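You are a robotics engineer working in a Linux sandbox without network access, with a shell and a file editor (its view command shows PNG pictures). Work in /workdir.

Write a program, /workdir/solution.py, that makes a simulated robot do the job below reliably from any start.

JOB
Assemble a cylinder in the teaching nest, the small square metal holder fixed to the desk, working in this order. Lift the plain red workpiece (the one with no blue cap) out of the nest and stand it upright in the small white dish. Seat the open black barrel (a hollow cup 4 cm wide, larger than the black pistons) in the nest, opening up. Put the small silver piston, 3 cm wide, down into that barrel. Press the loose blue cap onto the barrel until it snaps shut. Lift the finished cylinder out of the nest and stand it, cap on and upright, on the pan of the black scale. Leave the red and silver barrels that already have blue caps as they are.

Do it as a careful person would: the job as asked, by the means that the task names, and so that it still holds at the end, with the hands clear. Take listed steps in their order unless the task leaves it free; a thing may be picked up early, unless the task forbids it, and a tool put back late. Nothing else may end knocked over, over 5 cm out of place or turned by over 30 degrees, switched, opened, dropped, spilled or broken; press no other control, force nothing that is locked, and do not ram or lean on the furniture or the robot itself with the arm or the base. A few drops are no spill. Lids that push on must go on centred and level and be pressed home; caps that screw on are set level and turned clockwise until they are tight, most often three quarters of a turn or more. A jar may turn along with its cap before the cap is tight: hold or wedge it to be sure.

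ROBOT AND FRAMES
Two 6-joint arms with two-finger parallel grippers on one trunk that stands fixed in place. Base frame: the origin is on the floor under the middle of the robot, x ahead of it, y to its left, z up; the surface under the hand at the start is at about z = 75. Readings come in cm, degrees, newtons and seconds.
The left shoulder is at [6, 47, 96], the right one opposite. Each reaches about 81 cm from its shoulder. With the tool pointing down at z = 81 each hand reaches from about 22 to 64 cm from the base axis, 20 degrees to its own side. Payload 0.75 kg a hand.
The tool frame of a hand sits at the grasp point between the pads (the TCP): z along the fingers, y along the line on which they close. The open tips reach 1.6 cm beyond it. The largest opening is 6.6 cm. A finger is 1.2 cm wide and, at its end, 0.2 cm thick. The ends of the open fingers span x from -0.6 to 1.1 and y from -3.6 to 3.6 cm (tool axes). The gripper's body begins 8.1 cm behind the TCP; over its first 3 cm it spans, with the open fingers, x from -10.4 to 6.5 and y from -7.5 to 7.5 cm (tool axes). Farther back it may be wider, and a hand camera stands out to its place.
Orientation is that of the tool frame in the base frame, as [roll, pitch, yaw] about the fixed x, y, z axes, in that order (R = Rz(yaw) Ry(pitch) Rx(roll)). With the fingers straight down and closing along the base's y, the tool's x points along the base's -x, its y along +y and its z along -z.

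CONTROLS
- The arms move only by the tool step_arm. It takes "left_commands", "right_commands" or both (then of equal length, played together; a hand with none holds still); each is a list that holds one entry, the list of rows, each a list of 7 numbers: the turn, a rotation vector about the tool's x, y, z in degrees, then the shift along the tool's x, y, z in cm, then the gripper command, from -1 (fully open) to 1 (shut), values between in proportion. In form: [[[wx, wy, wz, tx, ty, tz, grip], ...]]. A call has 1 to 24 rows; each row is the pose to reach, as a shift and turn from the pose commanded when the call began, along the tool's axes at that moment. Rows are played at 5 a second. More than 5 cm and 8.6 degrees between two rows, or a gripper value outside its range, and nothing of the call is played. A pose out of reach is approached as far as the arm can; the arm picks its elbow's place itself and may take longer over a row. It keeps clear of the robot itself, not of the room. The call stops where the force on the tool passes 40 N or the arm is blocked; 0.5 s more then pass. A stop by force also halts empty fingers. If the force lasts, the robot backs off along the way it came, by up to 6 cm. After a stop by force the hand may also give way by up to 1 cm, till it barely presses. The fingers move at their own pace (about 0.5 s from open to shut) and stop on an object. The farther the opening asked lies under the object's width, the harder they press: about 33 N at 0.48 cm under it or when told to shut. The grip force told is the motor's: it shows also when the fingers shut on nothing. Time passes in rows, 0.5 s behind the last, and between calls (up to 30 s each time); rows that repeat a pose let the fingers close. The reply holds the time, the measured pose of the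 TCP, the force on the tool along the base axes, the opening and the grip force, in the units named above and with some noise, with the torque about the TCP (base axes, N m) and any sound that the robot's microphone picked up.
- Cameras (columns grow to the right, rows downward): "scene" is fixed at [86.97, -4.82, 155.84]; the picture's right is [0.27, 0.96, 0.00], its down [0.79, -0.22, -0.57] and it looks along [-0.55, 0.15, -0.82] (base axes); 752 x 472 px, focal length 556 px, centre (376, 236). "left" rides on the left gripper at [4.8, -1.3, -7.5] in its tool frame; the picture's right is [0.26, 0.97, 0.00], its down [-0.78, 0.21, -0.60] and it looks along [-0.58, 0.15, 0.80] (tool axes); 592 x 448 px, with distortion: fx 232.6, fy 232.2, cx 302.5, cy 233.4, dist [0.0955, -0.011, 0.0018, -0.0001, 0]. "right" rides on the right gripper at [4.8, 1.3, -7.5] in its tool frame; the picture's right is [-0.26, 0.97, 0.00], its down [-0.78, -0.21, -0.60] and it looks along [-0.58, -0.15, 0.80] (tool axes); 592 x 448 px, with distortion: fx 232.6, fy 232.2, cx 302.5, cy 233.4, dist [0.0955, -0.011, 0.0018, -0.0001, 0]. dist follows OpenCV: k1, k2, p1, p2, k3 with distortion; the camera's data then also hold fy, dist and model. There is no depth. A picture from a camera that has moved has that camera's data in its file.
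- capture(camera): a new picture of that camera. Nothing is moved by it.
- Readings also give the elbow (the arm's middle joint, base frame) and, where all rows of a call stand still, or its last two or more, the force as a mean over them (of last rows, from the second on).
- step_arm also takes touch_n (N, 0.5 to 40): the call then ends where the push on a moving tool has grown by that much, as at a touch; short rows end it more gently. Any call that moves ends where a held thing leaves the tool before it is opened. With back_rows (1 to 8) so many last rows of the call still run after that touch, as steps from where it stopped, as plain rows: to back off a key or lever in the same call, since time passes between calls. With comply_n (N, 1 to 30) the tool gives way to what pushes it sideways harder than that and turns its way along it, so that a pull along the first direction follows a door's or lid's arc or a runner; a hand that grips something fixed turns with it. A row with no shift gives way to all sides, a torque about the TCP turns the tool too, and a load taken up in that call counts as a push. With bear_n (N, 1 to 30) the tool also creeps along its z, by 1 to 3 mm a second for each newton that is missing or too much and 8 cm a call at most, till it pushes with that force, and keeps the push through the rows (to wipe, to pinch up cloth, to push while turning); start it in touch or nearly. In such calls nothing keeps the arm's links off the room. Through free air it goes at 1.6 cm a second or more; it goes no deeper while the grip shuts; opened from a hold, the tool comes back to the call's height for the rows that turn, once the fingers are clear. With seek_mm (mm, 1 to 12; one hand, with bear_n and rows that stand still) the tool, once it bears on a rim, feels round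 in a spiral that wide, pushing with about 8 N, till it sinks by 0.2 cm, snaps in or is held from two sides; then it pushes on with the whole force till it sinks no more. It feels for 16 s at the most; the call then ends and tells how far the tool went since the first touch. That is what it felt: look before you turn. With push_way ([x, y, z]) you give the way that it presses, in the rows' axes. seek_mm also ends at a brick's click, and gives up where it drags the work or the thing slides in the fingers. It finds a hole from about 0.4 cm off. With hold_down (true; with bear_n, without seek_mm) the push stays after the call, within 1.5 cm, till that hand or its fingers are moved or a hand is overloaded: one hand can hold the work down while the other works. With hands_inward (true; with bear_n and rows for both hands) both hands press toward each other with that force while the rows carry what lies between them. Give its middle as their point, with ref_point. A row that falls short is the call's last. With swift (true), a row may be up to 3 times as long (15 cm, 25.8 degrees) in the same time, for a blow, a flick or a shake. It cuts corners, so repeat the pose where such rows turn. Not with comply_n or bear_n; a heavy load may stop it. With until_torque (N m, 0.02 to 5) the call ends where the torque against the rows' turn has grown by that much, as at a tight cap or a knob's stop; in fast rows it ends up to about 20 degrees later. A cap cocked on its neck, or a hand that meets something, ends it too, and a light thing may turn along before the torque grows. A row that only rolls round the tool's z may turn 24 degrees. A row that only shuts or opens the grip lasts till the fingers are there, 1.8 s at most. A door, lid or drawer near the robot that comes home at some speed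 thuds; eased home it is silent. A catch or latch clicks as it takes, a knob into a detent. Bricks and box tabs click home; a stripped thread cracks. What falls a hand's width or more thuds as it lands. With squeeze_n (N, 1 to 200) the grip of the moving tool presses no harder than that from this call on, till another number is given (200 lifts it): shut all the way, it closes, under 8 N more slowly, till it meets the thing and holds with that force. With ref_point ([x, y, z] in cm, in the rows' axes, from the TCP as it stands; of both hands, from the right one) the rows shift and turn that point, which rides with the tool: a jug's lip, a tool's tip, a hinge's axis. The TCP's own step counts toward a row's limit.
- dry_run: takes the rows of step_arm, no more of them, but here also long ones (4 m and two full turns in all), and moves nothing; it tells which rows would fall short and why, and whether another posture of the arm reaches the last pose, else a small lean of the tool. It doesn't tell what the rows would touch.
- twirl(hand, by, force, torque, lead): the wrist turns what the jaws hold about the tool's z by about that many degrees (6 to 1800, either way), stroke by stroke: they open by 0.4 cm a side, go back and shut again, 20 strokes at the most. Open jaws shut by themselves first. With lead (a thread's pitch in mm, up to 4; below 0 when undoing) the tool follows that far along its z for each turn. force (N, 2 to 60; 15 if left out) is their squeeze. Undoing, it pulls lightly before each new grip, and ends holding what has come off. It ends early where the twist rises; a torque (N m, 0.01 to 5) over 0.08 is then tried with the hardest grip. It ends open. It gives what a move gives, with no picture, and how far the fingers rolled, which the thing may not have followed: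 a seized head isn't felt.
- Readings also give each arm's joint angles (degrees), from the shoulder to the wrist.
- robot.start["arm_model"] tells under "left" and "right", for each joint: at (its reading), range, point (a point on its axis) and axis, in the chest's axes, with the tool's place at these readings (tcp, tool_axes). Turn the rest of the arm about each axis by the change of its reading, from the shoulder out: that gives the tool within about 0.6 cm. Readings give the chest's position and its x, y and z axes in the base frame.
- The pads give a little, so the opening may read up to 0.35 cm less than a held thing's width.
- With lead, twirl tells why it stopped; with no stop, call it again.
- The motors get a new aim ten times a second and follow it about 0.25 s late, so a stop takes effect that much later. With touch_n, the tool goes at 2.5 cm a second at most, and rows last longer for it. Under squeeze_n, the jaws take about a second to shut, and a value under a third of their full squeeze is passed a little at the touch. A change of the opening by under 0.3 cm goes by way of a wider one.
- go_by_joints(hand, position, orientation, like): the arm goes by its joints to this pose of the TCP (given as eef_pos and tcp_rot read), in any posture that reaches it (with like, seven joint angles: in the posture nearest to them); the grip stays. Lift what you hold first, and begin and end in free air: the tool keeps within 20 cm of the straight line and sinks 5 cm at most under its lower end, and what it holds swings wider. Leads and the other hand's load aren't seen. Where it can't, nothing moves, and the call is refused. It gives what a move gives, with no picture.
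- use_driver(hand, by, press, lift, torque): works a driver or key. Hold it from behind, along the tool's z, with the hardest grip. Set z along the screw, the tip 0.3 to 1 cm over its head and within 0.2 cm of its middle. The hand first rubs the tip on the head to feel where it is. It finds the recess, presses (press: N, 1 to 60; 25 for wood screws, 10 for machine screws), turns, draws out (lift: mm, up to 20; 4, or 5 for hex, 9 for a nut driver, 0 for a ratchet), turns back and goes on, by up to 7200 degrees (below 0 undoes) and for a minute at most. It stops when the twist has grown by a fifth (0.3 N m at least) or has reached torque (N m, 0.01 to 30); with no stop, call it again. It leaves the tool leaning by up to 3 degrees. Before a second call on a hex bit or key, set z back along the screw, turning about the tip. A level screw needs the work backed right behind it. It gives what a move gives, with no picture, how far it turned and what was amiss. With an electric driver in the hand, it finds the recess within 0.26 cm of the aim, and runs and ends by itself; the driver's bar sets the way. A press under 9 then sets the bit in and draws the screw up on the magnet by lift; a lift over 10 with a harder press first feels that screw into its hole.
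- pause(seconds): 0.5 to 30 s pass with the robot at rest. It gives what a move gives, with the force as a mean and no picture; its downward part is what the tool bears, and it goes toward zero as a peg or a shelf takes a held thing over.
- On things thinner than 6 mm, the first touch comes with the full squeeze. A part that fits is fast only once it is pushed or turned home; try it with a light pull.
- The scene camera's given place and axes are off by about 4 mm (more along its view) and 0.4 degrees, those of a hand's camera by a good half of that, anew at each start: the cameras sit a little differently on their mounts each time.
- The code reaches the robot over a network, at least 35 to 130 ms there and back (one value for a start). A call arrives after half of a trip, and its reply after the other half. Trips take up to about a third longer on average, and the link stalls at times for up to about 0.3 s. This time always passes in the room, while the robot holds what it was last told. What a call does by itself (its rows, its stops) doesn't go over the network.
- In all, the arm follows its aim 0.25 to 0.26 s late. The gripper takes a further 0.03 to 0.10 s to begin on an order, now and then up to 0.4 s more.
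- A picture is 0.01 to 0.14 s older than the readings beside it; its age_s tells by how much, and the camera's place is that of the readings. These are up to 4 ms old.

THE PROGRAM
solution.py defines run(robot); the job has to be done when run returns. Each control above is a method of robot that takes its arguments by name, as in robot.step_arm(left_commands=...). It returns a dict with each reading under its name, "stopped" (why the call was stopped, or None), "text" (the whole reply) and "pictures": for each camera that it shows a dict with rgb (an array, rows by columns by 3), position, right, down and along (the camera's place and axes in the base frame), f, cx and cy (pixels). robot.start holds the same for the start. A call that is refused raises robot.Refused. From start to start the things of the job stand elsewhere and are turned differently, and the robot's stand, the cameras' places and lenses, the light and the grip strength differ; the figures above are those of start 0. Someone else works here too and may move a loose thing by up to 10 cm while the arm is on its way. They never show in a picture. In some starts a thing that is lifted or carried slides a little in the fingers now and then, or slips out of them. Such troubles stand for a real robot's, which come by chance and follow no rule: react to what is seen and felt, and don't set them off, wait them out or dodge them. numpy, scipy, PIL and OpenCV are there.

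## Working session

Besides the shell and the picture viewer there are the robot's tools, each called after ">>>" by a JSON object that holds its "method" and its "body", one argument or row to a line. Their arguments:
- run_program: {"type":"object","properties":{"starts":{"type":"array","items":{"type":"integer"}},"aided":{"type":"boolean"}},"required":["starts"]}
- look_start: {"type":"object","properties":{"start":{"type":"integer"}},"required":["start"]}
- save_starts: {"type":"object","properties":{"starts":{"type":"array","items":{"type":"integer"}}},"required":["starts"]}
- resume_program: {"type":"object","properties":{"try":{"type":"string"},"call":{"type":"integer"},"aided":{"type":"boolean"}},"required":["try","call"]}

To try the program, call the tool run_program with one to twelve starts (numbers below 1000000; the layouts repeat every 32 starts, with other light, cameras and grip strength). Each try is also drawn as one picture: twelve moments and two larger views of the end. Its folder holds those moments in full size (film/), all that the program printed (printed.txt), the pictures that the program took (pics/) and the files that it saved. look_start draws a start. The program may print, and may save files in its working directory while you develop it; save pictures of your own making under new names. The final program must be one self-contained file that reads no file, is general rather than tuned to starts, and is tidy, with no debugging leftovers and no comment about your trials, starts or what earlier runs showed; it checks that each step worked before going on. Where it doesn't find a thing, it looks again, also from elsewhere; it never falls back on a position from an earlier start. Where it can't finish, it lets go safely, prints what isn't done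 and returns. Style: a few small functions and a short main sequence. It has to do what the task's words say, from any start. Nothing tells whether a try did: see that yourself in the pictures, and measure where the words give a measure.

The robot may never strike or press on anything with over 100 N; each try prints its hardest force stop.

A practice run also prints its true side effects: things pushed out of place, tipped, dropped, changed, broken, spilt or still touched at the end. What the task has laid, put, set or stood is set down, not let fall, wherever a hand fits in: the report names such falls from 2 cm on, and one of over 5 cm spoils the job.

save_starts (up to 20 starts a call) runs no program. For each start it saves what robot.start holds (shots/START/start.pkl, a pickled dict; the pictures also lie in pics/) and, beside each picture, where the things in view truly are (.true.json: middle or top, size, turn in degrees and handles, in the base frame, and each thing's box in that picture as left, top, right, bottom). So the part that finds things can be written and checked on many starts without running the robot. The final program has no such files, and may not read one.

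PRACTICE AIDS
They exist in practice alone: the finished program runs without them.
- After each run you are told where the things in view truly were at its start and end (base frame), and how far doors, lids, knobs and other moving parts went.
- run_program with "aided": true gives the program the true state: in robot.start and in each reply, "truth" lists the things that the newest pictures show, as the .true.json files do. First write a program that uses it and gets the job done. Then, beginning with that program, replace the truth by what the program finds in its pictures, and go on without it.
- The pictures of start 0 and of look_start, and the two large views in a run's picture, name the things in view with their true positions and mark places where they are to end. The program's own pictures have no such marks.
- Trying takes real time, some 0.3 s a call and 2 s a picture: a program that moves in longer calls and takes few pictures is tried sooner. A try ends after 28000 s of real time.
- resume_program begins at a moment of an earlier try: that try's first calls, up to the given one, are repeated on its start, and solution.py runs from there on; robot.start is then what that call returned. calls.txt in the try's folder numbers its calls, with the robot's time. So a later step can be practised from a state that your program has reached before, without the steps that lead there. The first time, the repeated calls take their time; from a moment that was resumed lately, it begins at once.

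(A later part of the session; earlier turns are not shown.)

```bash
cd /workdir && cat dev/c4_*.py
```

```text
# ---------------------------------------------------------------- things

@dataclass(eq=False)
class Thing:
    """Something on the desk. Its pose is that of the middle of its underside, with z upward."""
    name: str
    colour: str = "any"
    face: np.ndarray = None     # the level outline by which it is spotted
    ground: str = "any"         # the colour around it
    yaws: tuple = (0,)          # the turns in which it is looked for
    seat: tuple = (0, 0, 0)     # where it bears what is put on it
    room: float = 2.0           # how far from the seat that may stand
    clarity: float = 0.62       # the least share of its outline that a close look must find
    leeway: float = 12.0        # how far its tilt may differ from the one expected

    def outline(self, eye):
        """The edges that show from the point eye."""
        return self.face[self.face[:, 6] != 0]

    def locate(self, view, expected, reach):
        """Its pose in a close view, and the share of its outline that is found there."""
        guesses = [align(view, self.outline, expected @ Pose(rise * UP, turn([0, 0, yaw])), (2.4, 2.4, 0.15), [0.15] * 3)
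                   for rise, yaw in grid(np.arange(-0.9, 1, 0.45), (-3, 0, 3)).reshape(-1, 2)]
        return max((fit(view, self.outline, guess, 0.5, (2, 2, 4)) for guess in guesses), key=lambda f: f[1])


@dataclass(eq=False)
class Part(Thing):
    """A round part."""
    clarity: float = 0.45
    bodies: tuple = ()          # its stacked cylinders: radius, from, to
    rims: tuple = ()            # its circular edges: radius, height, arc (0 far, 180 near), contrast
    width: float = 4.0          # where it is gripped
    pinch: float = 2.0          # height at which it is gripped
    squeeze: float = 200.0      # the most force of that grip, N
    tilt: float = 0.0           # how far it leans forward as it is put in place

    def outline(self, eye):
        far, distance, pieces = np.arctan2(-eye[1], -eye[0]), np.hypot(eye[0], eye[1]), []
        for radius, z, begin, end, contrast in self.rims:
            arc = np.radians(np.arange(begin + 2, end, 5 / np.sqrt(radius)))
            pieces.append(circle(radius, z, far + np.r_[arc, -arc], contrast))
        for radius, low, high in self.bodies:
            for side in (-1, 1) if high - low > 0.5 and distance > 2 * radius else ():
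                a = far + side * np.arccos(-radius / distance)
                x, y = radius * np.cos(a), radius * np.sin(a)
                pieces.append(lines([x, y, low + 0.05], [x, y, high - 0.05], spacing=0.12))
        return np.vstack(pieces)

    def locate(self, view, expected, reach):
        places = spot(view, self, expected.p[2] + np.arange(-1, 1.1, 0.4), expected.p, reach, 12)
        fits = [(*fit(view, self.outline, guess), score) for score, pose in places if score > 0.3
                for guess in (pose, align(view, self.outline, pose, (1.2, 1.2, 0.2), (0.12, 0.12, 0.2)))]
        return max(fits, key=lambda f: f[1] * f[2] ** 0.5, default=(expected, 0))[:2]


@dataclass(eq=False)
class Fallen(Part):
    """A part that may lie any way. Its pose is that of the middle of its widest piece."""
    leeway: float = 20.0
    rests: tuple = ()           # the tilts in which it comes to rest on its side
    endwise: bool = False       # whether it is gripped from end to end rather than across

    @classmethod
    def of(cls, part, colour, rests, *rims):
        radius, low, high = part.bodies[0]
        middle = (low + high) / 2
        return cls(part.name, colour, width=2 * radius, pinch=0.45, squeeze=part.squeeze, rests=rests,
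                   bodies=np.array(part.bodies) - [0, middle, middle],
                   rims=[(r, z - middle, 0, 180, contrast) for r, z, contrast in rims])

    @property
    def grips(self):
        """Its models for each kind of grip that it allows."""
        length = np.ptp(self.bodies[:, 1:])
        return [self, replace(self, width=length, pinch=0.9, endwise=True)] if length > 2.2 else [self]

    def outline(self, eye):
        marks = super().outline(eye)
        x, y, z = (marks[:, :3] + np.geomspace(0.15, 3, 12)[:, None, None] * unit(eye - marks[:, :3])).T
        hidden = [(np.hypot(x, y) < radius - 0.04) & (z > low + 0.02) & (z < high - 0.02) for radius, low, high in self.bodies]
        marks = marks[~np.any(hidden, axis=(0, 2))]
        doubles = cKDTree(unit(marks[:, :3] - eye) * np.linalg.norm(eye)).query_pairs(0.07, output_type="ndarray")
        return np.delete(marks, doubles[:, 1], axis=0)      # edges that show as one count once

    def weigh(self, view, guess):
        """Fit it from the guess. Returns how much speaks for the result, the pose, and the share found."""
        pose, share = fit(view, self.outline, guess, 1.0, 10.0)
        points = pose @ self.outline(pose.inv @ view.pose.p)[:, :3]
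        colour = colour_map(sample(view.rgb, view.project(0.7 * points + 0.3 * pose.p)), self.colour).mean()
        unrest = np.abs(angle(pose.axis, UP) - np.r_[0, self.rests, 180]).min() / 50 + max(0, DESK - pose.p[2])
        return (share - 0.3) * view.shows(points).sum() * colour / (1 + unrest ** 2), pose, share * min(1, colour + 0.3)

    def locate(self, view, expected, reach):
        ends, dice = (np.eye(3), turn([180, 0, 0])), np.random.default_rng(0)
        tilted = [turn([0, 0, yaw]) @ turn([tilt, 0, 0]) for tilt in (28, 55, *self.rests, 150)
                  for yaw in np.arange(0, 360, 15 / np.sin(np.radians(tilt)))]
        guesses = [align(view, self.outline, Pose(expected.p, R), (reach, reach, 1), (0.15, 0.15, 1), self.colour)
                   for R in (expected.R, *ends, *tilted)]
        for _ in range(3):
            _, best, share = max((self.weigh(view, guess) for guess in guesses), key=first)
            guesses = [best] + [Pose(best.p + dice.normal(0, 0.12, 3) + dice.normal() * unit(best.p - view.pose.p),
                                     turn(dice.normal(0, 8, 3)) @ best.R @ end) for end in ends * 10]
        return best, share


@dataclass(eq=False)
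class Fixture(Thing):
    """A thing made of boxes, each given by its lowest and highest corner."""
    boxes: tuple = ()

    @cached_property
    def edges(self):
        return np.vstack([lines(corners[a], corners[a | b], spacing=0.2)
                          for corners in (grid(*np.transpose(box)).reshape(8, 3) for box in self.boxes)
                          for a in range(8) for b in (1, 2, 4) if not a & b])

    def outline(self, eye):
        inner = np.array(self.boxes) + [[0.02], [-0.02]]
        crossings = (inner[:, :, None] - self.edges[:, :3]) / (eye - self.edges[:, :3] + 1e-9)
        return self.edges[~(crossings.max(1).min(2) > crossings.min(1).max(2).clip(0)).any(0)]


WORKPIECE = Part("red workpiece", "red", circle(2.0, 2.5), bodies=[(2.0, 0, 2.5)], rims=[
    (1.94, 2.5, 0, 85, 0), (2.0, 2.4, 115, 180, 0), (2.0, 0.12, 110, 180, 0), (1.255, 2.5, 0, 180, 0)])
BARREL = Part("black barrel", "black", circle(2.0, 2.5), seat=(0, 0, 2.5), bodies=[(2.0, 0, 2.5)], rims=[
    (2.01, 2.49, 0, 180, 0), (1.55, 2.5, 0, 180, 0), (2.0, 0.1, 110, 180, 0)])
PISTON = Part("silver piston", "silver", circle(1.42, 0.57), width=0.8, pinch=1.55, tilt=24,
              bodies=[(1.47, 0, 0.6), (0.4, 0.6, 2.0)], rims=[
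    (1.395, 0.56, 18, 75, 0), (1.465, 0.53, 120, 180, 0), (1.48, 0.385, 100, 180, 1),
    (1.48, 0.235, 100, 180, -1), (1.465, 0.055, 110, 180, 0), (0.32, 2.0, 0, 180, 0)])
CAP = Part("loose blue cap", "blue", circle(1.97, 1.1), width=3.95, pinch=1.0, tilt=11,
           bodies=[(2.0, 0.3, 1.1), (1.52, 0, 0.3)], rims=[
    (1.955, 1.1, 0, 180, 0), (0.44, 1.1, 0, 180, 0), (2.0, 0.33, 110, 180, 0)])
UNDER_CAP = Part("barrel under a cap", bodies=[(2.0, -2.2, 0)], rims=[(2.0, -2.1, 110, 180, 0)])
CYLINDER = Part("finished cylinder", "blue", circle(1.97, 3.3), squeeze=12, bodies=[(2.0, 0, 3.3)], rims=[
    (1.955, 3.3, 0, 180, 0), (0.44, 3.3, 0, 180, 0), (2.0, 2.52, 110, 180, 0), (2.0, 0.1, 110, 180, 0)])
FALLEN = {
    WORKPIECE: Fallen.of(WORKPIECE, "red", [90], (1.98, 0.02, 0), (1.98, 2.48, 0), (1.255, 2.5, 0), (2.0, 1.7, 0)),
    BARREL: Fallen.of(BARREL, "black", [90], (1.99, 0.01, 0), (2.0, 2.49, 0), (1.55, 2.5, 0)),
    PISTON: Fallen.of(PISTON, "silver", [96, 127], (1.44, 0.03, 0), (1.42, 0.57, 0), (1.48, 0.385, 1), (1.48, 0.235, -1), (0.36, 2.0, 0)),
    CAP: Fallen.of(CAP, "blue", [90], (1.97, 1.1, 0), (1.98, 0.3, 0), (1.52, 0, 0), (0.44, 1.1, 0), (0.44, 0, 0)),
    CYLINDER: Fallen.of(CYLINDER, "black blue", [90], (1.99, 0.01, 0), (2.0, 2.5, 0), (1.97, 3.3, 0), (0.44, 3.3, 0))}
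DISH = Thing("white dish", "white",
             np.vstack([rectangle(3.25, 3.25, 1.2, 0.6, contrast=-1), rectangle(3.5, 3.5, 1.2, 0.8)]),
             ground="white", yaws=range(0, 90, 6), seat=(0, 0, 0.2))
SCALE = Thing("scale", "black", rectangle(11, 8.5, 1.8, 2.0, spacing=0.4, contrast=-1),
              ground="white", yaws=range(0, 180, 4), seat=(0, 0, 1.8), room=4.5)
NEST = Fixture("nest", seat=(-0.45, 0, 3.8), room=1.5, clarity=0.4, boxes=[
    [(-3.0, -3.98, 0), (3.0, 3.98, 0.33)], [(-2.67, -3.02, 2.95), (2.67, 3.02, 3.8)], [(2.23, -3.02, 3.8), (2.67, 3.02, 5.22)],
    [(-2.65, -2.97, 3.8), (2.23, -2.55, 4.78)], [(-2.65, 2.55, 3.8), (2.23, 2.97, 4.78)]])
HIGH_WALL = NEST.edges[NEST.edges[:, 2] > 5, :3] - NEST.seat        # the fingertips reach below its top


def colour_map(rgb, colour):
    """How much each pixel has that colour, from 0 to 1."""
    r, g, b = np.moveaxis(rgb, -1, 0)
    most, least = rgb.max(-1), rgb.min(-1)
    value = {"red": lambda: ((r - np.maximum(g, b)) / (r + 0.1) - 0.2) / 0.2,
             "blue": lambda: ((b - r) / (b + 0.1) - 0.2) / 0.15,
             "black": lambda: np.minimum((0.5 - most) / 0.2, (0.16 - most + least) / 0.06),
             "silver": lambda: np.minimum((least - 0.25) / 0.15, (0.3 - (most - least) / (most + 0.1)) / 0.12),
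             "white": lambda: (least - 0.35) / 0.5,
             "any": lambda: np.ones_like(r)}
    return np.clip(sum(value[word]().clip(0) for word in colour.split()), 0, 1)


def plan_view(view, z, middle, reach, cell):
    """The picture as seen from above, on the level z: its points, their colours, and which show."""
    steps = np.arange(-reach, reach, cell)
    points = grid(middle[0] + steps, middle[1] + steps, [z])[:, :, 0]
    return points, sample(view.rgb, view.project(points)), view.shows(points).astype(np.float32)


def likeness(rgb, shown, thing, cell):
    """For each yaw and each place in a plan view, how well the thing's face fits in outline and colour."""
    smooth = cv2.GaussianBlur(rgb, (0, 0), 0.8)
    dx, dy = np.gradient(smooth, axis=(0, 1))
    xx, yy, xy = (dx * dx).sum(2), (dy * dy).sum(2), (dx * dy).sum(2)
    size = xx + yy + (0.04 * (0.3 + smooth.mean(2))) ** 2
    colour, ground = colour_map(rgb, thing.colour), colour_map(rgb, thing.ground)
    half = int(np.linalg.norm(thing.face[:, :2], axis=1).max() / cell) + 6

    def mean(image, kernel, weights=1, least=0.3):
        total = cv2.filter2D(image * shown, -1, kernel * weights / kernel.sum(), borderType=cv2.BORDER_CONSTANT)
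        return total / cv2.filter2D(shown, -1, kernel / kernel.sum(), borderType=cv2.BORDER_CONSTANT).clip(least)

    for yaw in thing.yaws:
        R = turn([0, 0, yaw])
        cells = np.round((thing.face[:, :3] @ R.T)[:, :2] / cell).astype(np.int32) + half
        tx, ty, _ = (thing.face[:, 3:6] @ R.T).T
        border, straight, slanted, area = np.zeros((4, 2 * half + 1, 2 * half + 1), np.float32)
        for kernel, values in ((border, 1), (straight, ty * ty - tx * tx), (slanted, -2 * tx * ty)):
            kernel[tuple(cells.T)] = values
        cv2.fillConvexPoly(area, cv2.convexHull(cells[:, ::-1].copy()), 1)
        around = cv2.dilate(area, np.ones((11, 11))) - cv2.dilate(area, np.ones((7, 7)))
        edge = mean((xx - yy) / size, border, straight, 0.6) + mean(2 * xy / size, border, slanted, 0.6)
        yield edge * (1.25 * mean(colour, area)).clip(0, 1) * (1.25 * mean(ground, around)).clip(0, 1)


def spot(view, thing, levels, middle, reach, count):
    """Places within reach of middle where the thing may stand on one of the levels: (score, pose), best first."""
    radius, height = np.linalg.norm(thing.face[:, :2], axis=1).max(), thing.face[0, 2]
    cell, places = max(0.125, radius / 35), []
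    for level in levels:
        points, rgb, shown = plan_view(view, level + height, middle, reach + radius, cell)
        scores = np.array(list(likeness(rgb, shown, thing, cell)))
        best = scores.max(0) * (np.linalg.norm(points[..., :2] - middle[:2], axis=-1) < reach)
        for i, j in np.argwhere((best == cv2.dilate(best, np.ones((15, 15)))) & (best > 0.1)):
            yaw = thing.yaws[np.argmax(scores[:, i, j])]
            places.append((best[i, j], Pose(points[i, j] - height * UP, turn([0, 0, yaw]))))
    return sorted(places, key=lambda place: -place[0])[:count]


def blackness(view, pose):
    """How black the wall of a barrel that stands there is, from 0 to 1."""
    eye = view.pose.p - pose.p
    wall = circle(2.0, 1.2, np.arctan2(eye[1], eye[0]) + np.linspace(-0.8, 0.8, 9))[:, :3]
    return colour_map(sample(view.rgb, view.project(pose @ wall)), "black").mean()


def is_bystander(view, thing, pose):
    """Whether what seems to be the thing, in a close view, is one of the barrels that came with a cap."""
    if pose.p[2] > DESK + 3.5:
        return False
    if thing is CAP:
        return fit(view, UNDER_CAP.outline, pose, 0.05, 1, (2.5, 1.5))[1] > 0.48
    return thing is CYLINDER and blackness(view, pose) < 0.3


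def changes(before, after, colour, nest):
    """Places where something of that colour has turned up between two views, the plainest first."""
    (points, old, _), (_, new, shown) = (plan_view(view, DESK + 1.3, MIDDLE, 40, 0.25) for view in (before, after))
    change = np.maximum(new - cv2.dilate(old, None), cv2.erode(old, None) - new).max(2)
    score = cv2.GaussianBlur((change - 0.04).clip(0, 0.3) * colour_map(new, colour) * shown, (0, 0), 5)
    peaks = (score == cv2.dilate(score, np.ones((17, 17)))) & (score > 0.04) & (points[..., 0] > PLATFORM[0] + 1.5)
    for point in points[peaks][np.argsort(-score[peaks])]:
        ray = after.pose.p - point
        raised = point + 4.7 * ray / ray[2]
        yield from (raised, point) if np.linalg.norm((raised - nest)[:2]) < 3.2 else (point,)


def clearing(view, shoulder):
    """An empty spot on the desk, at an easy distance from the shoulder."""
    points, rgb, shown = plan_view(view, DESK, MIDDLE, 40, 0.5)
    edges = np.abs(cv2.Laplacian(rgb, -1)).max(2) > 0.1
    clutter = cv2.GaussianBlur(np.maximum(edges, 1 - shown), (0, 0), 10)
    awkward = np.abs(np.linalg.norm((points - shoulder)[..., :2], axis=2) - 45) / 4
    outside = (30 - points[..., 0]).clip(0) + 3 * (np.abs(points[..., 1]) - 27).clip(0)
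    return points.reshape(-1, 3)[np.argmin(100 * clutter + awkward + outside)]
```

```bash
cd /workdir && cat dev/c5_*.py; cat dev/hook.py dev/z_end.py dev/build.sh
```

```text
# ---------------------------------------------------------------- hands

FINGERTIPS = np.vstack([lines(*np.array(corners) * [1, side, 1], spacing=0.1) for side in (1, -1) for corners in (
    [[-1.08, 3.555, -0.9], [-0.16, 3.3, 1.6], [0.8, 3.3, 1.6]], [[0.8, 3.576, 1.6], [1.19, 4.472, -0.4]])])


def grasp(part, foot, R):
    """The pose of a tool with axes R that grips the part standing on the point foot."""
    return Pose(foot + part.pinch * UP - R @ PINCH, R)


def ahead(R):
    """The level direction in which a tool with axes R looks."""
    return unit(np.cross(R[:, 1], UP))


class Hand(Arm):
    """An arm that picks parts up and sets them down, guided by its own camera."""

    def __init__(self, robot, name, sounds):
        super().__init__(robot, name, sounds)
        picture = robot.start["pictures"][name]
        self.mount = self.eye = self.pose.inv @ camera_pose(picture)        # as given, and as it is
        self.backdrop, self.calibrated = picture["rgb"], 0
        self.part = self.held = self.source = None      # what it holds, how, and where it took it
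        self.failures = []                              # tool poses that have led to nothing
        side = np.sign(self.shoulder[1])
        self.stances = Pose(self.shoulder + [29, -13 * side, 2], leaning(-24 * side, 0)), self.pose

    @property
    def tip(self):
        return self.held.p if self.part else PINCH

    @property
    def cruise(self):
        return 84.5 if type(self.part) is Part else 87.5

    @property
    def holding(self):
        return -0.5 < self.gap - self.part.width < 0.12

    @property
    def snapped(self):
        """Whether the cap has snapped shut and has not popped open since."""
        return self.sounds[-1:] == ["snap"]

    def look(self):
        """A view from the hand's camera; it also renews the tool's pose."""
        picture = self.hear(self.robot.capture(camera=self.name))["pictures"][self.name]
        self.pose = camera_pose(picture) @ self.mount.inv @ self.skew
        self.q = self.inverse(self.pose, self.q)
        if self.gap > OPEN - 0.1 and self.calibrated < 0.9:
            self.calibrate(picture)
        view = View(picture, self.pose @ self.eye, self.pose, self.gap)
        return self.check_held(view) if self.part else view

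    def calibrate(self, picture):
        """Find from the open fingertips how far the camera sits off its given place."""
        self.backdrop = np.maximum(self.backdrop, picture["rgb"])
        view = View({**picture, "rgb": self.backdrop}, self.mount)
        points, tangents = FINGERTIPS[:, :3], FINGERTIPS[:, 3:6]
        along = unit(view.project(points + 0.01 * tangents) - view.project(points))
        outward = 2 * along[:, ::-1] * [1, -1] * np.sign(points[:, 1:2])
        shifts = grid(*[np.arange(-0.8, 0.81, 0.08)] * 3).reshape(-1, 1, 3)
        pixels, light = view.project(points + shifts), np.log(view.rgb.max(2) + 0.1)
        steps = np.clip(sample(light, pixels + outward) - sample(light, pixels - outward), -0.7, 0.7)
        guess = Pose(shifts[np.argmax(np.abs(steps.mean(1))), 0])
        fingers, share = fit(view, lambda eye: FINGERTIPS, guess, 0.5, 0.05, (3, 2, 1.5))
        note(self.name, "calibrate", -fingers.p, share)
        if share > max(0.6, self.calibrated):
            self.eye, self.calibrated = self.mount + -fingers.p, share

    def level(self, thing, pose):
        """Correct the tool's skew by a part that stands upright. Returns the corrected pose."""
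        if type(thing) is not Part:
            return pose
        seen, trust = self.pose.inv @ pose, 0.4 if self.part else 1
        skew = rotvec(self.skew.R @ turn(trust * rotvec(swing(pose.axis, UP)) @ self.pose.R))
        self.skew = Pose(np.zeros(3), turn(skew * min(1, 9 / (np.linalg.norm(skew) + 1e-9))))
        self.pose = self.forward(self.q)[0]
        return self.pose @ seen

    def measure(self, thing, expected, reach):
        """Find the thing near where it is expected."""
        view = self.look()
        pose, share = thing.locate(view, expected, reach)
        note(self.name, "measure", thing.name, pose.p, np.degrees(pose.axis[:2]), share)
        tilt = min(angle(pose.axis, end * expected.axis) for end in (1, -1))
        if share >= thing.clarity and tilt < thing.leeway and not is_bystander(view, thing, pose):
            pose = self.level(thing, pose)
            if abs(pose.p[2] - expected.p[2]) < 1.3:
                return pose
        raise Missing(thing, expected)

    def approach(self, thing, expected, point, R, reach=4.0):
        """Measure the thing from where the point shows beyond the fingertips and what they hold."""
        near, far = ([4.0, 0, 6.8], [3.9, 0, 11]) if self.part else (SIGHT, [0.5, 0, 10.6])
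        self.travel(Pose(point - R @ near, R))
        try:
            return self.measure(thing, expected, reach)
        except Missing:
            self.move(Pose(point - R @ far, R))
            return self.measure(thing, expected, 1.5 * reach)

    def examine(self, model, point, R):
        """Look closely for a fallen part near the point: the view, the part's pose, the share of its outline found."""
        self.travel(Pose(point + 2 * UP - R @ SIGHT, R))
        view = self.look()
        pose, share = model.locate(view, Pose(point + 0.4 * UP), 3.3)
        if share <= 0.5:
            self.failures.append(grasp(model, point + 2 * UP, R))
        return view, pose, share

    def follow(self, thing, last):
        """Measure the thing again after a short move."""
        pose, share = fit(self.look(), thing.outline, last, 0.5, 2.0)
        note(self.name, "follow", thing.name, pose.p, np.degrees(pose.axis[:2]), share, "skew", rotvec(self.skew.R))
        return self.level(thing, pose) if share > thing.clarity + 0.05 else self.measure(thing, last, 1.5)

    def check_held(self, view):
        """Measure how the part lies in the fingers now, and leave it out of the view."""
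        part, last = self.part, self.pose @ self.held
        if not self.holding:
            raise Trouble(f"the {part.name} is not in the fingers")
        pose, share = fit(view, part.outline, last, [0.08, 0.08, 0.5], 3.0)
        if share < 0.65:
            pad = self.pose @ Pose(PINCH)
            guesses = [pad @ Pose(np.zeros(3), turn([0, spin, 0])) @ pad.inv @ last + slide * UP
                       for spin in (0, -12, 12, -24, 24) for slide in np.arange(0, -2.1, -0.4)]
            other, best = max((fit(view, part.outline, guess, 0.5) for guess in guesses), key=lambda f: f[1])
            if best > share + 0.08:
                pose, share = other, best
        note(self.name, "held", (self.pose.inv @ pose).p, (self.pose.inv @ pose).axis, share, self.gap)
        if share < 0.4:
            raise Trouble(f"the {part.name} lies askew in the fingers")
        self.held = self.pose.inv @ pose
        return view.cover(part, pose)

    def carrying(self, point, R, tilt=0):
        """The tool pose, with axes near R, in which the held part stands on the point, leaning forward by tilt."""
        R = swing(R @ self.held.axis, turn(tilt * R[:, 1]) @ UP) @ R
        return Pose(point - R @ self.held.p, R)

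    def pick(self, part, expected, R):
        self.failures.append(grasp(part, expected.p, R))
        pose = self.approach(part, expected, expected.p + part.pinch * UP, R)
        self.opening = part.width + 1.6
        for height, within in ((3.2, 0.5), (1.2, 0.3), (0, 0.2)):
            self.settle(grasp(part, pose.p + height * UP, R), within)
            pose = self.follow(part, pose)
        self.steer(pose.p + part.pinch * UP, 0.15)
        note("grasp", self.pose @ PINCH - pose @ (part.pinch * UP))
        self.source = Pose(pose.p, self.pose.R)
        self.take(part, pose)
        self.failures.pop()
        if part is CYLINDER and not self.snapped:
            self.shut(pose @ BARREL.seat, R)
            self.release()
            raise Trouble("the cap had to be pressed on again")
        gripped = self.held.p
        self.move(self.pose + 3 * UP, pace=0.8)
        self.look()
        if np.linalg.norm(self.held.p - gripped) > 0.65:
            raise Trouble(f"the {part.name} has slid in the fingers")

    def take(self, part, pose):
        """Close the fingers on the part, which centres it between them."""
        aside = (self.pose.inv @ (pose.p + part.pinch * UP))[1]
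        self.part, self.held, self.squeeze = part, self.pose.inv @ pose + [0, -aside, 0], part.squeeze
        self.grip(0)
        if not self.holding:
            self.release()
            raise Trouble(f"the fingers have not closed on the {part.name}")

    def bring(self, base, expected, R):
        """Carry the held part to just over the base thing's seat. Returns the base thing's pose."""
        seat = expected @ base.seat
        pose = self.approach(base, expected, seat, self.carrying(seat, R, self.part.tilt).R)
        return pose if base is SCALE else self.sight(base, pose, R)

    def sight(self, base, pose, R):
        """Measure the base thing from just over its seat."""
        for height in (3.5, 2.2):
            self.settle(self.carrying(pose @ base.seat + height * UP, R, self.part.tilt), 0.4)
            pose = self.follow(base, pose)
        return pose

    def lower(self, pose):
        """Lower the held part toward the tool pose till it bears. Returns how high over the pose that is."""
        level = (pose @ self.tip)[2]
        self.settle(pose + 1.5 * self.slant, 0.15)
        height = self.sink(level - 2) - level
        note("set down", self.pose @ self.tip - pose @ self.tip)
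        return height

    def set_down(self, point, R):
        if self.lower(self.carrying(point, R)) > (1.3 if self.part is CYLINDER else 0.9):
            raise Trouble(f"the {self.part.name} does not go down")
        self.release()

    def lay(self, point, R):
        """Lower the held part from the point to the desk, as far as the gripper's body allows, and let it settle."""
        pose = Pose(point - R @ self.held.p, R)
        self.travel(pose + 2 * UP)
        self.sink(point[2] + DESK + 0.8 - (pose @ BODY)[:, 2].min())
        note("lay", self.pose @ self.tip - point, angle(self.pose.R @ self.held.axis, UP), (self.pose @ BODY)[:, 2].min())
        self.release()

    def offers(self, rim, R):
        """Places at which to try the held part on the barrel, each after a new look."""
        for beyond, aside in ((0, 0), (0, 0), (-0.2, 0), (0.2, 0), (0, 0.2), (0, -0.2)):
            yield rim + beyond * ahead(R) + aside * R[:, 1]
            rim = self.sight(BARREL, Pose(rim - BARREL.seat), R) @ BARREL.seat
        raise Trouble(f"the {self.part.name} does not go into the barrel")

    def insert(self, rim, R):
        """Dip the tilted piston's far edge into the barrel, slide it against the wall and lower it."""
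        forward = ahead(R)
        for aim in self.offers(rim, R):
            self.settle(self.carrying(aim - 0.45 * forward + UP, R, self.part.tilt), 0.2)
            self.steer(aim - 0.45 * forward + 0.35 * UP, 0.12)
            self.steer(aim + 0.25 * forward + 0.25 * UP, 0.15)
            height = self.sink(aim[2] - 1.1) - aim[2]
            note("insert", self.pose @ self.tip - aim)
            if height < -0.7:
                return self.release()

    def press_on(self, rim, R):
        """Slide the tilted cap over the barrel till it hooks in, and shut it."""
        forward = ahead(R)
        for aim in self.offers(rim, R):
            self.settle(self.carrying(aim - 0.7 * forward + 0.9 * self.slant, R, CAP.tilt), 0.15)
            self.sink(aim[2] - 1)
            for beyond in (-0.25, 0, 0.2):
                self.nudge((aim + beyond * forward - self.pose @ self.tip) * [1, 1, 0] - 0.05 * UP)
                note("slide", self.pose @ self.tip - aim, self.sounds)
            if self.shut(aim, R):
                return self.release()

    def shut(self, rim, R):
        """Let the cap fall level on the barrel's rim, grip it anew and press. Returns whether it snapped."""
        self.part = None
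        self.grip(CAP.width + 1.0)
        self.steer(rim + CAP.pinch * UP, 0.15)
        self.take(CAP, Pose(rim - 0.1 * UP))
        for force in (8, 16):
            if not self.snapped:
                self.press(force)
                note("press", force, self.pose @ self.tip - rim, self.sounds)
        return self.snapped

    def release(self):
        """Open the fingers a little and draw them up."""
        opening = self.part.width + min(1.2, 0.6 * self.part.width)
        self.part = None
        self.grip(opening)
        self.move(self.pose + 3 * UP, pace=0.6)

    def inspect(self, part, foot, R):
        """Look from close by whether the part stands upright near the point foot. Returns its pose."""
        self.put_back()
        pose = self.approach(part, Pose(foot), foot + part.pinch * UP, R, 2.5)
        note("inspect", part.name, pose.p - foot)
        return pose

    def put_back(self):
        """Set what the hand still holds down where it was taken, and open the fingers clear of everything."""
        if self.part:
            self.move(self.pose + 2 * UP)
        if self.part and self.gap > 0.3:
            pose = self.source @ Pose(-self.held.p)
            self.travel(pose + 3 * UP)
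            try:
                self.lower(pose)
            finally:
                self.release()
        self.part = None
        if self.pose.p[2] < 83:
            self.move(self.pose + (83.5 - self.pose.p[2]) * UP)
        self.opening = OPEN

    def park(self, stance=0):
        """Go out of the way, with open fingers. The first stance leaves the other arm the most room."""
        self.put_back()
        if np.linalg.norm(self.pose.p - self.stances[stance].p) > 2:
            self.travel(self.stances[stance])

    def hides(self, tool, eye, points):
        """Which points the arm may hide from the point eye, with its tool in that pose."""
        limb = np.linspace(tool @ [0, 0, -20], [tool @ [0, 0, -6], self.shoulder + 28 * UP], 5).reshape(-1, 1, 3)
        return (np.linalg.norm(np.cross(limb - eye, unit(points - eye)), axis=2) < 10).any(0)


# ---------------- dev hooks
import pickle as _pk, time as _t
LOG = []
class Spy:
    def __init__(s, robot):
        s._r = robot; s.start = robot.start; s.Refused = robot.Refused; s.truth = robot.start.get("truth")
        if "RESUME" in globals():
            import glob
            old = _pk.load(open(glob.glob(f"/workdir/runs/{RESUME[0]}*/log.pkl")[0], "rb"))
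            s.old = old; s.start = dict(old[0]["r"]); s.now = robot.pause(seconds=0.5)
        LOG.append(dict(call="start", kw={}, r=dict(s.start)))
    def __getattr__(s, name):
        f = getattr(s._r, name)
        def g(**kw):
            if JOBS: LOG[-1]["state"] = snapshot(JOBS[-1])
            r = f(**kw)
            if "truth" in r: s.truth = r["truth"]
            LOG.append(dict(call=name, kw=kw, r=dict(r)))
            return r
        return g
    def true(s, name, key="centre"):
        return [t for t in s.truth if t["name"] == name and key in t]
JOBS = []
_init = Job.__init__
def _job(self, robot): _init(self, robot); JOBS.append(self)
Job.__init__ = _job
_PARTS = dict(WORKPIECE=WORKPIECE, BARREL=BARREL, PISTON=PISTON, CAP=CAP, CYLINDER=CYLINDER)
def snapshot(job):
    pk = lambda p: p and (p.p, p.R)
    return dict(nest=job.nest, hands=[dict(eye=pk(h.eye), skew=pk(h.skew), held=pk(h.held), source=pk(h.source), opening=h.opening, calibrated=h.calibrated,
                part=next((k for k, v in _PARTS.items() if v is h.part), None)) for h in job.hands])
def restored(robot, index):
    job = Job(robot); st = robot.old[index]["state"]; job.nest = st["nest"]
    for h, d in zip(job.hands, st["hands"]):
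        h.eye, h.skew, h.held = [d[k] and Pose(*d[k]) for k in ("eye", "skew", "held")]
        h.source, h.opening, h.calibrated, h.part = d["source"] and Pose(*d["source"]), d["opening"], d["calibrated"], _PARTS.get(d["part"])
        h.read(robot.now)
    return job
def note(*a):
    NOTES.write(f"[{len(LOG) - 1}] " + " ".join(str(np.round(x, 2)) if isinstance(x, (np.ndarray, float, np.floating)) else str(x) for x in a) + "\n"); NOTES.flush()
def dev(main):
    def run(robot):
        global NOTES
        NOTES = open("notes.txt", "w")
        np.set_printoptions(suppress=True, linewidth=200)
        try: main(Spy(robot))
        finally: _pk.dump(LOG, open("log.pkl", "wb"))
    return run
run = dev(run)
#!/bin/bash
cd /workdir; cat dev/c[0-9]_*.py dev/hook.py "$@" > solution.py; python3 -m py_compile solution.py
```

```bash
cd /workdir && cat tmp/k5.py; cat tmp/sub.py; cat dev/old/v031/c6_job.py | sed -n 1,60p >/dev/null; grep -n "def hides" -A6 dev/old/v031/c5_*.py; grep -n "def views" -A18 dev/old/v031/c6_*.py; grep -n "def hides" -A6 solution.py;  grep -n "def views" -A18 solution.py
```

```text
exec(open('dev/load.py').read())
import os
S={}
if os.path.exists('tmp/eyes.pkl'): S=pickle.load(open('tmp/eyes.pkl','rb'))
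else:
  for d in sorted(glob.glob('runs/0*_start*')):
    n=int(d.split('start')[-1]); f=glob.glob(d+'/pics/*scene.json')
    if f and n not in S: S[n]=np.array(json.load(open(sorted(f)[0]))['position'])
  for i in range(20): S[i]=np.array(start(i)['pictures']['scene']['position'])
  pickle.dump(S,open('tmp/eyes.pkl','wb'))
E=np.array(list(S.values())); az=np.degrees(np.arctan2(E[:,1]+2,E[:,0]-48)); print(len(E),np.sort(az).round())
r=_Fake(); r.start=start(0); hs=[Hand(r,n,[]) for n in ('left','right')]
desk=grid(np.arange(22,70,3),np.arange(-25,28,3),[DESK]).reshape(-1,3)
def hides(h,tool,eye):
    limb=np.linspace(tool@[0,0,-20],[tool.p,h.shoulder+28*UP],5).reshape(-1,1,3)
    return (np.linalg.norm(np.cross(limb-eye,unit(desk-eye)),axis=2)<8).any(0).mean()
def st(h,dist,inward,z):
    R=leaning(-inward*np.sign(h.shoulder[1]),0); return Pose(h.shoulder+dist*ahead(R)+(z-96)*UP,R)
C=dict(A=(31.8,24,98),F=(36,60,106),H=(33,55,106),I=(31,58,106),J=(32,60,108))
T={k:np.array([[hides(h,st(h,*v),e) for h in hs] for e in E]) for k,v in C.items()}
for k in C:
    m=np.minimum(T['A'],T[k]).sum(1); j=np.minimum(T['A'].sum(1),T[k].sum(1))
    print(k,st(hs[0],*C[k]).p,hs[0].posture(st(hs[0],*C[k])).round(),'alone',T[k].sum(1).mean().round(3),'with A per hand',m.mean().round(3),np.sort(m)[-6:],'joint',j.mean().round(3),np.sort(j)[-6:])
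def sub(path, old, new):
    s = open(path).read(); assert s.count(old) == 1, (path, old, s.count(old)); open(path, 'w').write(s.replace(old, new))
def between(path, a, b, new):
    s = open(path).read(); i = s.index(a); j = s.index(b, i) if b else len(s); open(path, 'w').write(s[:i] + new + s[j:])
G, A, V, T, H, J = ['/workdir/dev/' + n for n in 'c1_geom.py c2_arm.py c3_view.py c4_things.py c5_hand.py c6_job.py'.split()]
284:    def hides(self, stance, eye):
285-        """The share of the desk that the arm hides from the point eye in that stance."""
286-        rays = unit(grid(np.arange(25, 70, 5), np.arange(-25, 25, 5), [DESK]).reshape(-1, 3) - eye)
287-        wrist = self.stances[stance] @ [0, 0, -20]
288-        limb = np.linspace(wrist, [self.stances[stance].p, self.shoulder + 28 * UP], 5).reshape(-1, 1, 3)
289-        return (np.linalg.norm(np.cross(limb - eye, rays), axis=2) < 8).any(0).mean()
129:    def views(self):
130-        """Fresh views of the desk: from the scene camera, then from the hands at several places."""
131-        eye = np.array(self.robot.start["pictures"]["scene"]["position"])
132-        for stance in sorted((0, 1), key=lambda s: 0.05 * s + sum(hand.hides(s, eye) for hand in self.hands)):
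133-            for hand in self.hands:
134-                hand.park(stance)
135-            yield View(hand.hear(self.robot.capture(camera="scene"))["pictures"]["scene"])
136-        for inward, distance in ((50, 46), (20, 46), (55, 30), (20, 32)):
137-            for hand in self.hands:
138-                self.clear_for(hand)
139-                R = leaning(-inward * np.sign(hand.shoulder[1]), 5)
140-                hand.travel(Pose(hand.shoulder + distance * ahead(R), R))
141-                yield hand.look()
142-
143-    def sightings(self, view, thing, areas):
144-        """Where the view shows the thing, in one of the areas (middle, reach) or else on the desk, the likeliest first."""
145-        if self.before and view.tool is None and thing in FALLEN:
146-            yield from self.strays(view, thing)
147-        for middle, reach in [*areas, (MIDDLE + 0.2 * UP, 40)]:
973:    def hides(self, stance, eye):
974-        """The share of the desk that the arm hides from the point eye in that stance."""
975-        rays = unit(grid(np.arange(25, 70, 5), np.arange(-25, 25, 5), [DESK]).reshape(-1, 3) - eye)
976-        wrist = self.stances[stance] @ [0, 0, -20]
977-        limb = np.linspace(wrist, [self.stances[stance].p, self.shoulder + 28 * UP], 5).reshape(-1, 1, 3)
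978-        return (np.linalg.norm(np.cross(limb - eye, rays), axis=2) < 8).any(0).mean()
979-
1107:    def views(self):
1108-        """Fresh views of the desk: from the scene camera, then from the hands at several places."""
1109-        eye = np.array(self.robot.start["pictures"]["scene"]["position"])
1110-        for stance in sorted((0, 1), key=lambda s: 0.05 * s + sum(hand.hides(s, eye) for hand in self.hands)):
1111-            for hand in sorted(self.hands, key=lambda hand: hand.pose.p[2]):     # the one that has worked goes first
1112-                hand.park(stance)
1113-            yield View(hand.hear(self.robot.capture(camera="scene"))["pictures"]["scene"])
1114-        for inward, distance in ((50, 46), (20, 46), (55, 30), (20, 32)):
1115-            for hand in self.hands:
1116-                self.clear_for(hand)
1117-                R = leaning(-inward * np.sign(hand.shoulder[1]), 5)
1118-                hand.travel(Pose(hand.shoulder + distance * ahead(R), R))
1119-                yield hand.look()
1120-
1121-    def sightings(self, view, thing, areas):
1122-        """Where the view shows the thing, in one of the areas (middle, reach) or else on the desk, the likeliest first."""
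1123-        for middle, reach in [*areas, (MIDDLE + 0.2 * UP, 40)]:
1124-            places = [(*likelihood(view, thing, pose, score), pose) for score, pose in spot(view, thing, middle[2:], middle, reach, 6)
1125-                      if not any(other is thing and np.linalg.norm(p - pose.p) < 2 for other, p in self.refuted)]
```

```bash
cd /workdir; ls runs | tail -30; cat dev/load.py
```

```text
030_start70
030_start71
030_start72
030_start73
030_start74
030_start75
031_start102
031_start76
031_start77
031_start78
031_start79
031_start80
031_start81
031_start82
031_start83
031_start96
031_start97
031_start98
032_start100
032_start101
032_start102
032_start103
032_start104
032_start105
032_start106
032_start107
032_start108
032_start81
032_start98
032_start99
import glob, pickle, json, sys, time
def note(*a): pass
for _f in sorted(glob.glob('/workdir/dev/c[0-9]_*.py')): exec(compile(open(_f).read(), _f, 'exec'))
np.set_printoptions(suppress=True, linewidth=200, precision=2)
def start(i): return pickle.load(open(f'/workdir/shots/{i}/start.pkl', 'rb'))
def things(i):
    out = []
    for c in ['scene', 'left', 'right']: out += json.load(open(f'/workdir/shots/{i}/pics/000_{c}.true.json'))['things']
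    return out
def truth(i):
    out = {}
    for t in things(i):
        n = t['name'] + ('' if 'centre' in t else ' top')
        if n == 'blue barrel cap' and t['centre'][2] > 76.5: n = 'capped'
        out[n] = t
    if 'teaching nest on the desk top' in out:
        N = np.array(out['teaching nest on the desk top']['top'])
        for n, d in (('parts scale', (8.5, 19.5, -2.9)), ('silver piston', (11.2, -2, -2.4)), ('blue barrel cap', (16.5, -17.5, -3.25))):
            out.setdefault(n, dict(centre=(N + d).tolist()))
    return out
def log(run): return pickle.load(open(sorted(glob.glob(f'/workdir/runs/{run}*/log.pkl'))[0], 'rb'))
def draw(view, items, box=None, k=3, gamma=0.8, size=70, text=None):
    """items: list of (outline, pose)"""
    pts = [view.project((pose @ o(pose.inv @ view.pose.p)[:, :3])[view.shows(pose @ o(pose.inv @ view.pose.p)[:, :3])]) for o, pose in items]
    c = view.project(items[0][1] @ items[0][0](np.array([9., 0, 9]))[:, :3].mean(0)) if box is None else np.array(box)
    x, y = np.clip(c - size, -390, 500).astype(int)
    im = cv2.copyMakeBorder(view.picture['rgb'], 400, 600, 400, 600, 0)[y + 400:y + 400 + 2 * size, x + 400:x + 400 + 2 * size, ::-1]
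    im = cv2.resize((255 * (im / 255) ** gamma).astype('uint8'), None, fx=k, fy=k, interpolation=cv2.INTER_CUBIC)
    for P, col in zip(pts, [(0, 255, 0), (255, 0, 255), (0, 255, 255)] * 3):
        for q in P: cv2.circle(im, tuple((((q - [x, y] + .5) * k - .5) * 16).round().astype(int)), 12, col, -1, cv2.LINE_AA, 4)
    if text: cv2.putText(im, text, (3, 16), 0, 0.55, (0, 0, 255), 2)
    return im
def sheet(ims, cols, path='/workdir/tmp/z.png'):
    ims = list(ims) + [np.zeros_like(ims[0])] * (-len(ims) % cols)
    cv2.imwrite(path, np.vstack([np.hstack(ims[k:k + cols]) for k in range(0, len(ims), cols)]))
def views(L, name, err=(0, 0, 0)):
    """index -> View of hand camera, tool pose from the camera pose (no skew)"""
    s = L[0]['r']; gap = OPEN; out = {}
    mount = Pose(np.array(s[name + '_eef_pos']), Rotation.from_euler('xyz', s[name + '_tcp_rot'], degrees=True).as_matrix()).inv @ camera_pose(s['pictures'][name])
    for i, l in enumerate(L):
        gap = l['r'].get(name + '_finger_gap', gap)
        if l['call'] == 'capture' and l['kw']['camera'] == name:
            pic = l['r']['pictures'][name]; tool = camera_pose(pic) @ mount.inv
            v = View(pic, tool @ (mount + np.array(err)), tool, gap); v.truth = l['r'].get('truth')
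            out[i] = v
    return out
class _Fake: Refused = KeyError
def joints(L, name):
    """call index -> (commanded joints per row, joints before, joints after, pose after)"""
    r = _Fake(); r.start = L[0]['r']; arm = Arm(r, name); out = {}; cmd = None
    for i, l in enumerate(L[1:], 1):
        q0 = arm.q.copy()
        if l['call'] == 'go_by_joints' and l['kw']['hand'] == name:
            cmd = Pose(np.array(l['kw']['position']), Rotation.from_euler('xyz', l['kw']['orientation'], degrees=True).as_matrix()); arm.read(l['r'])
        elif l['call'] == 'step_arm' and name + '_commands' in l['kw']:
            poses = [cmd @ Pose(np.array(x[3:6]), turn(x[:3])) for x in l['kw'][name + '_commands'][0]]; cmd = poses[-1]
            arm.read(l['r']); qs = []; q = arm.q
            for p in poses[::-1]: q = arm.inverse(p, q); qs.append(q)
            out[i] = (np.array(qs[::-1]), q0, arm.q.copy(), arm.pose)
    return out, arm
```

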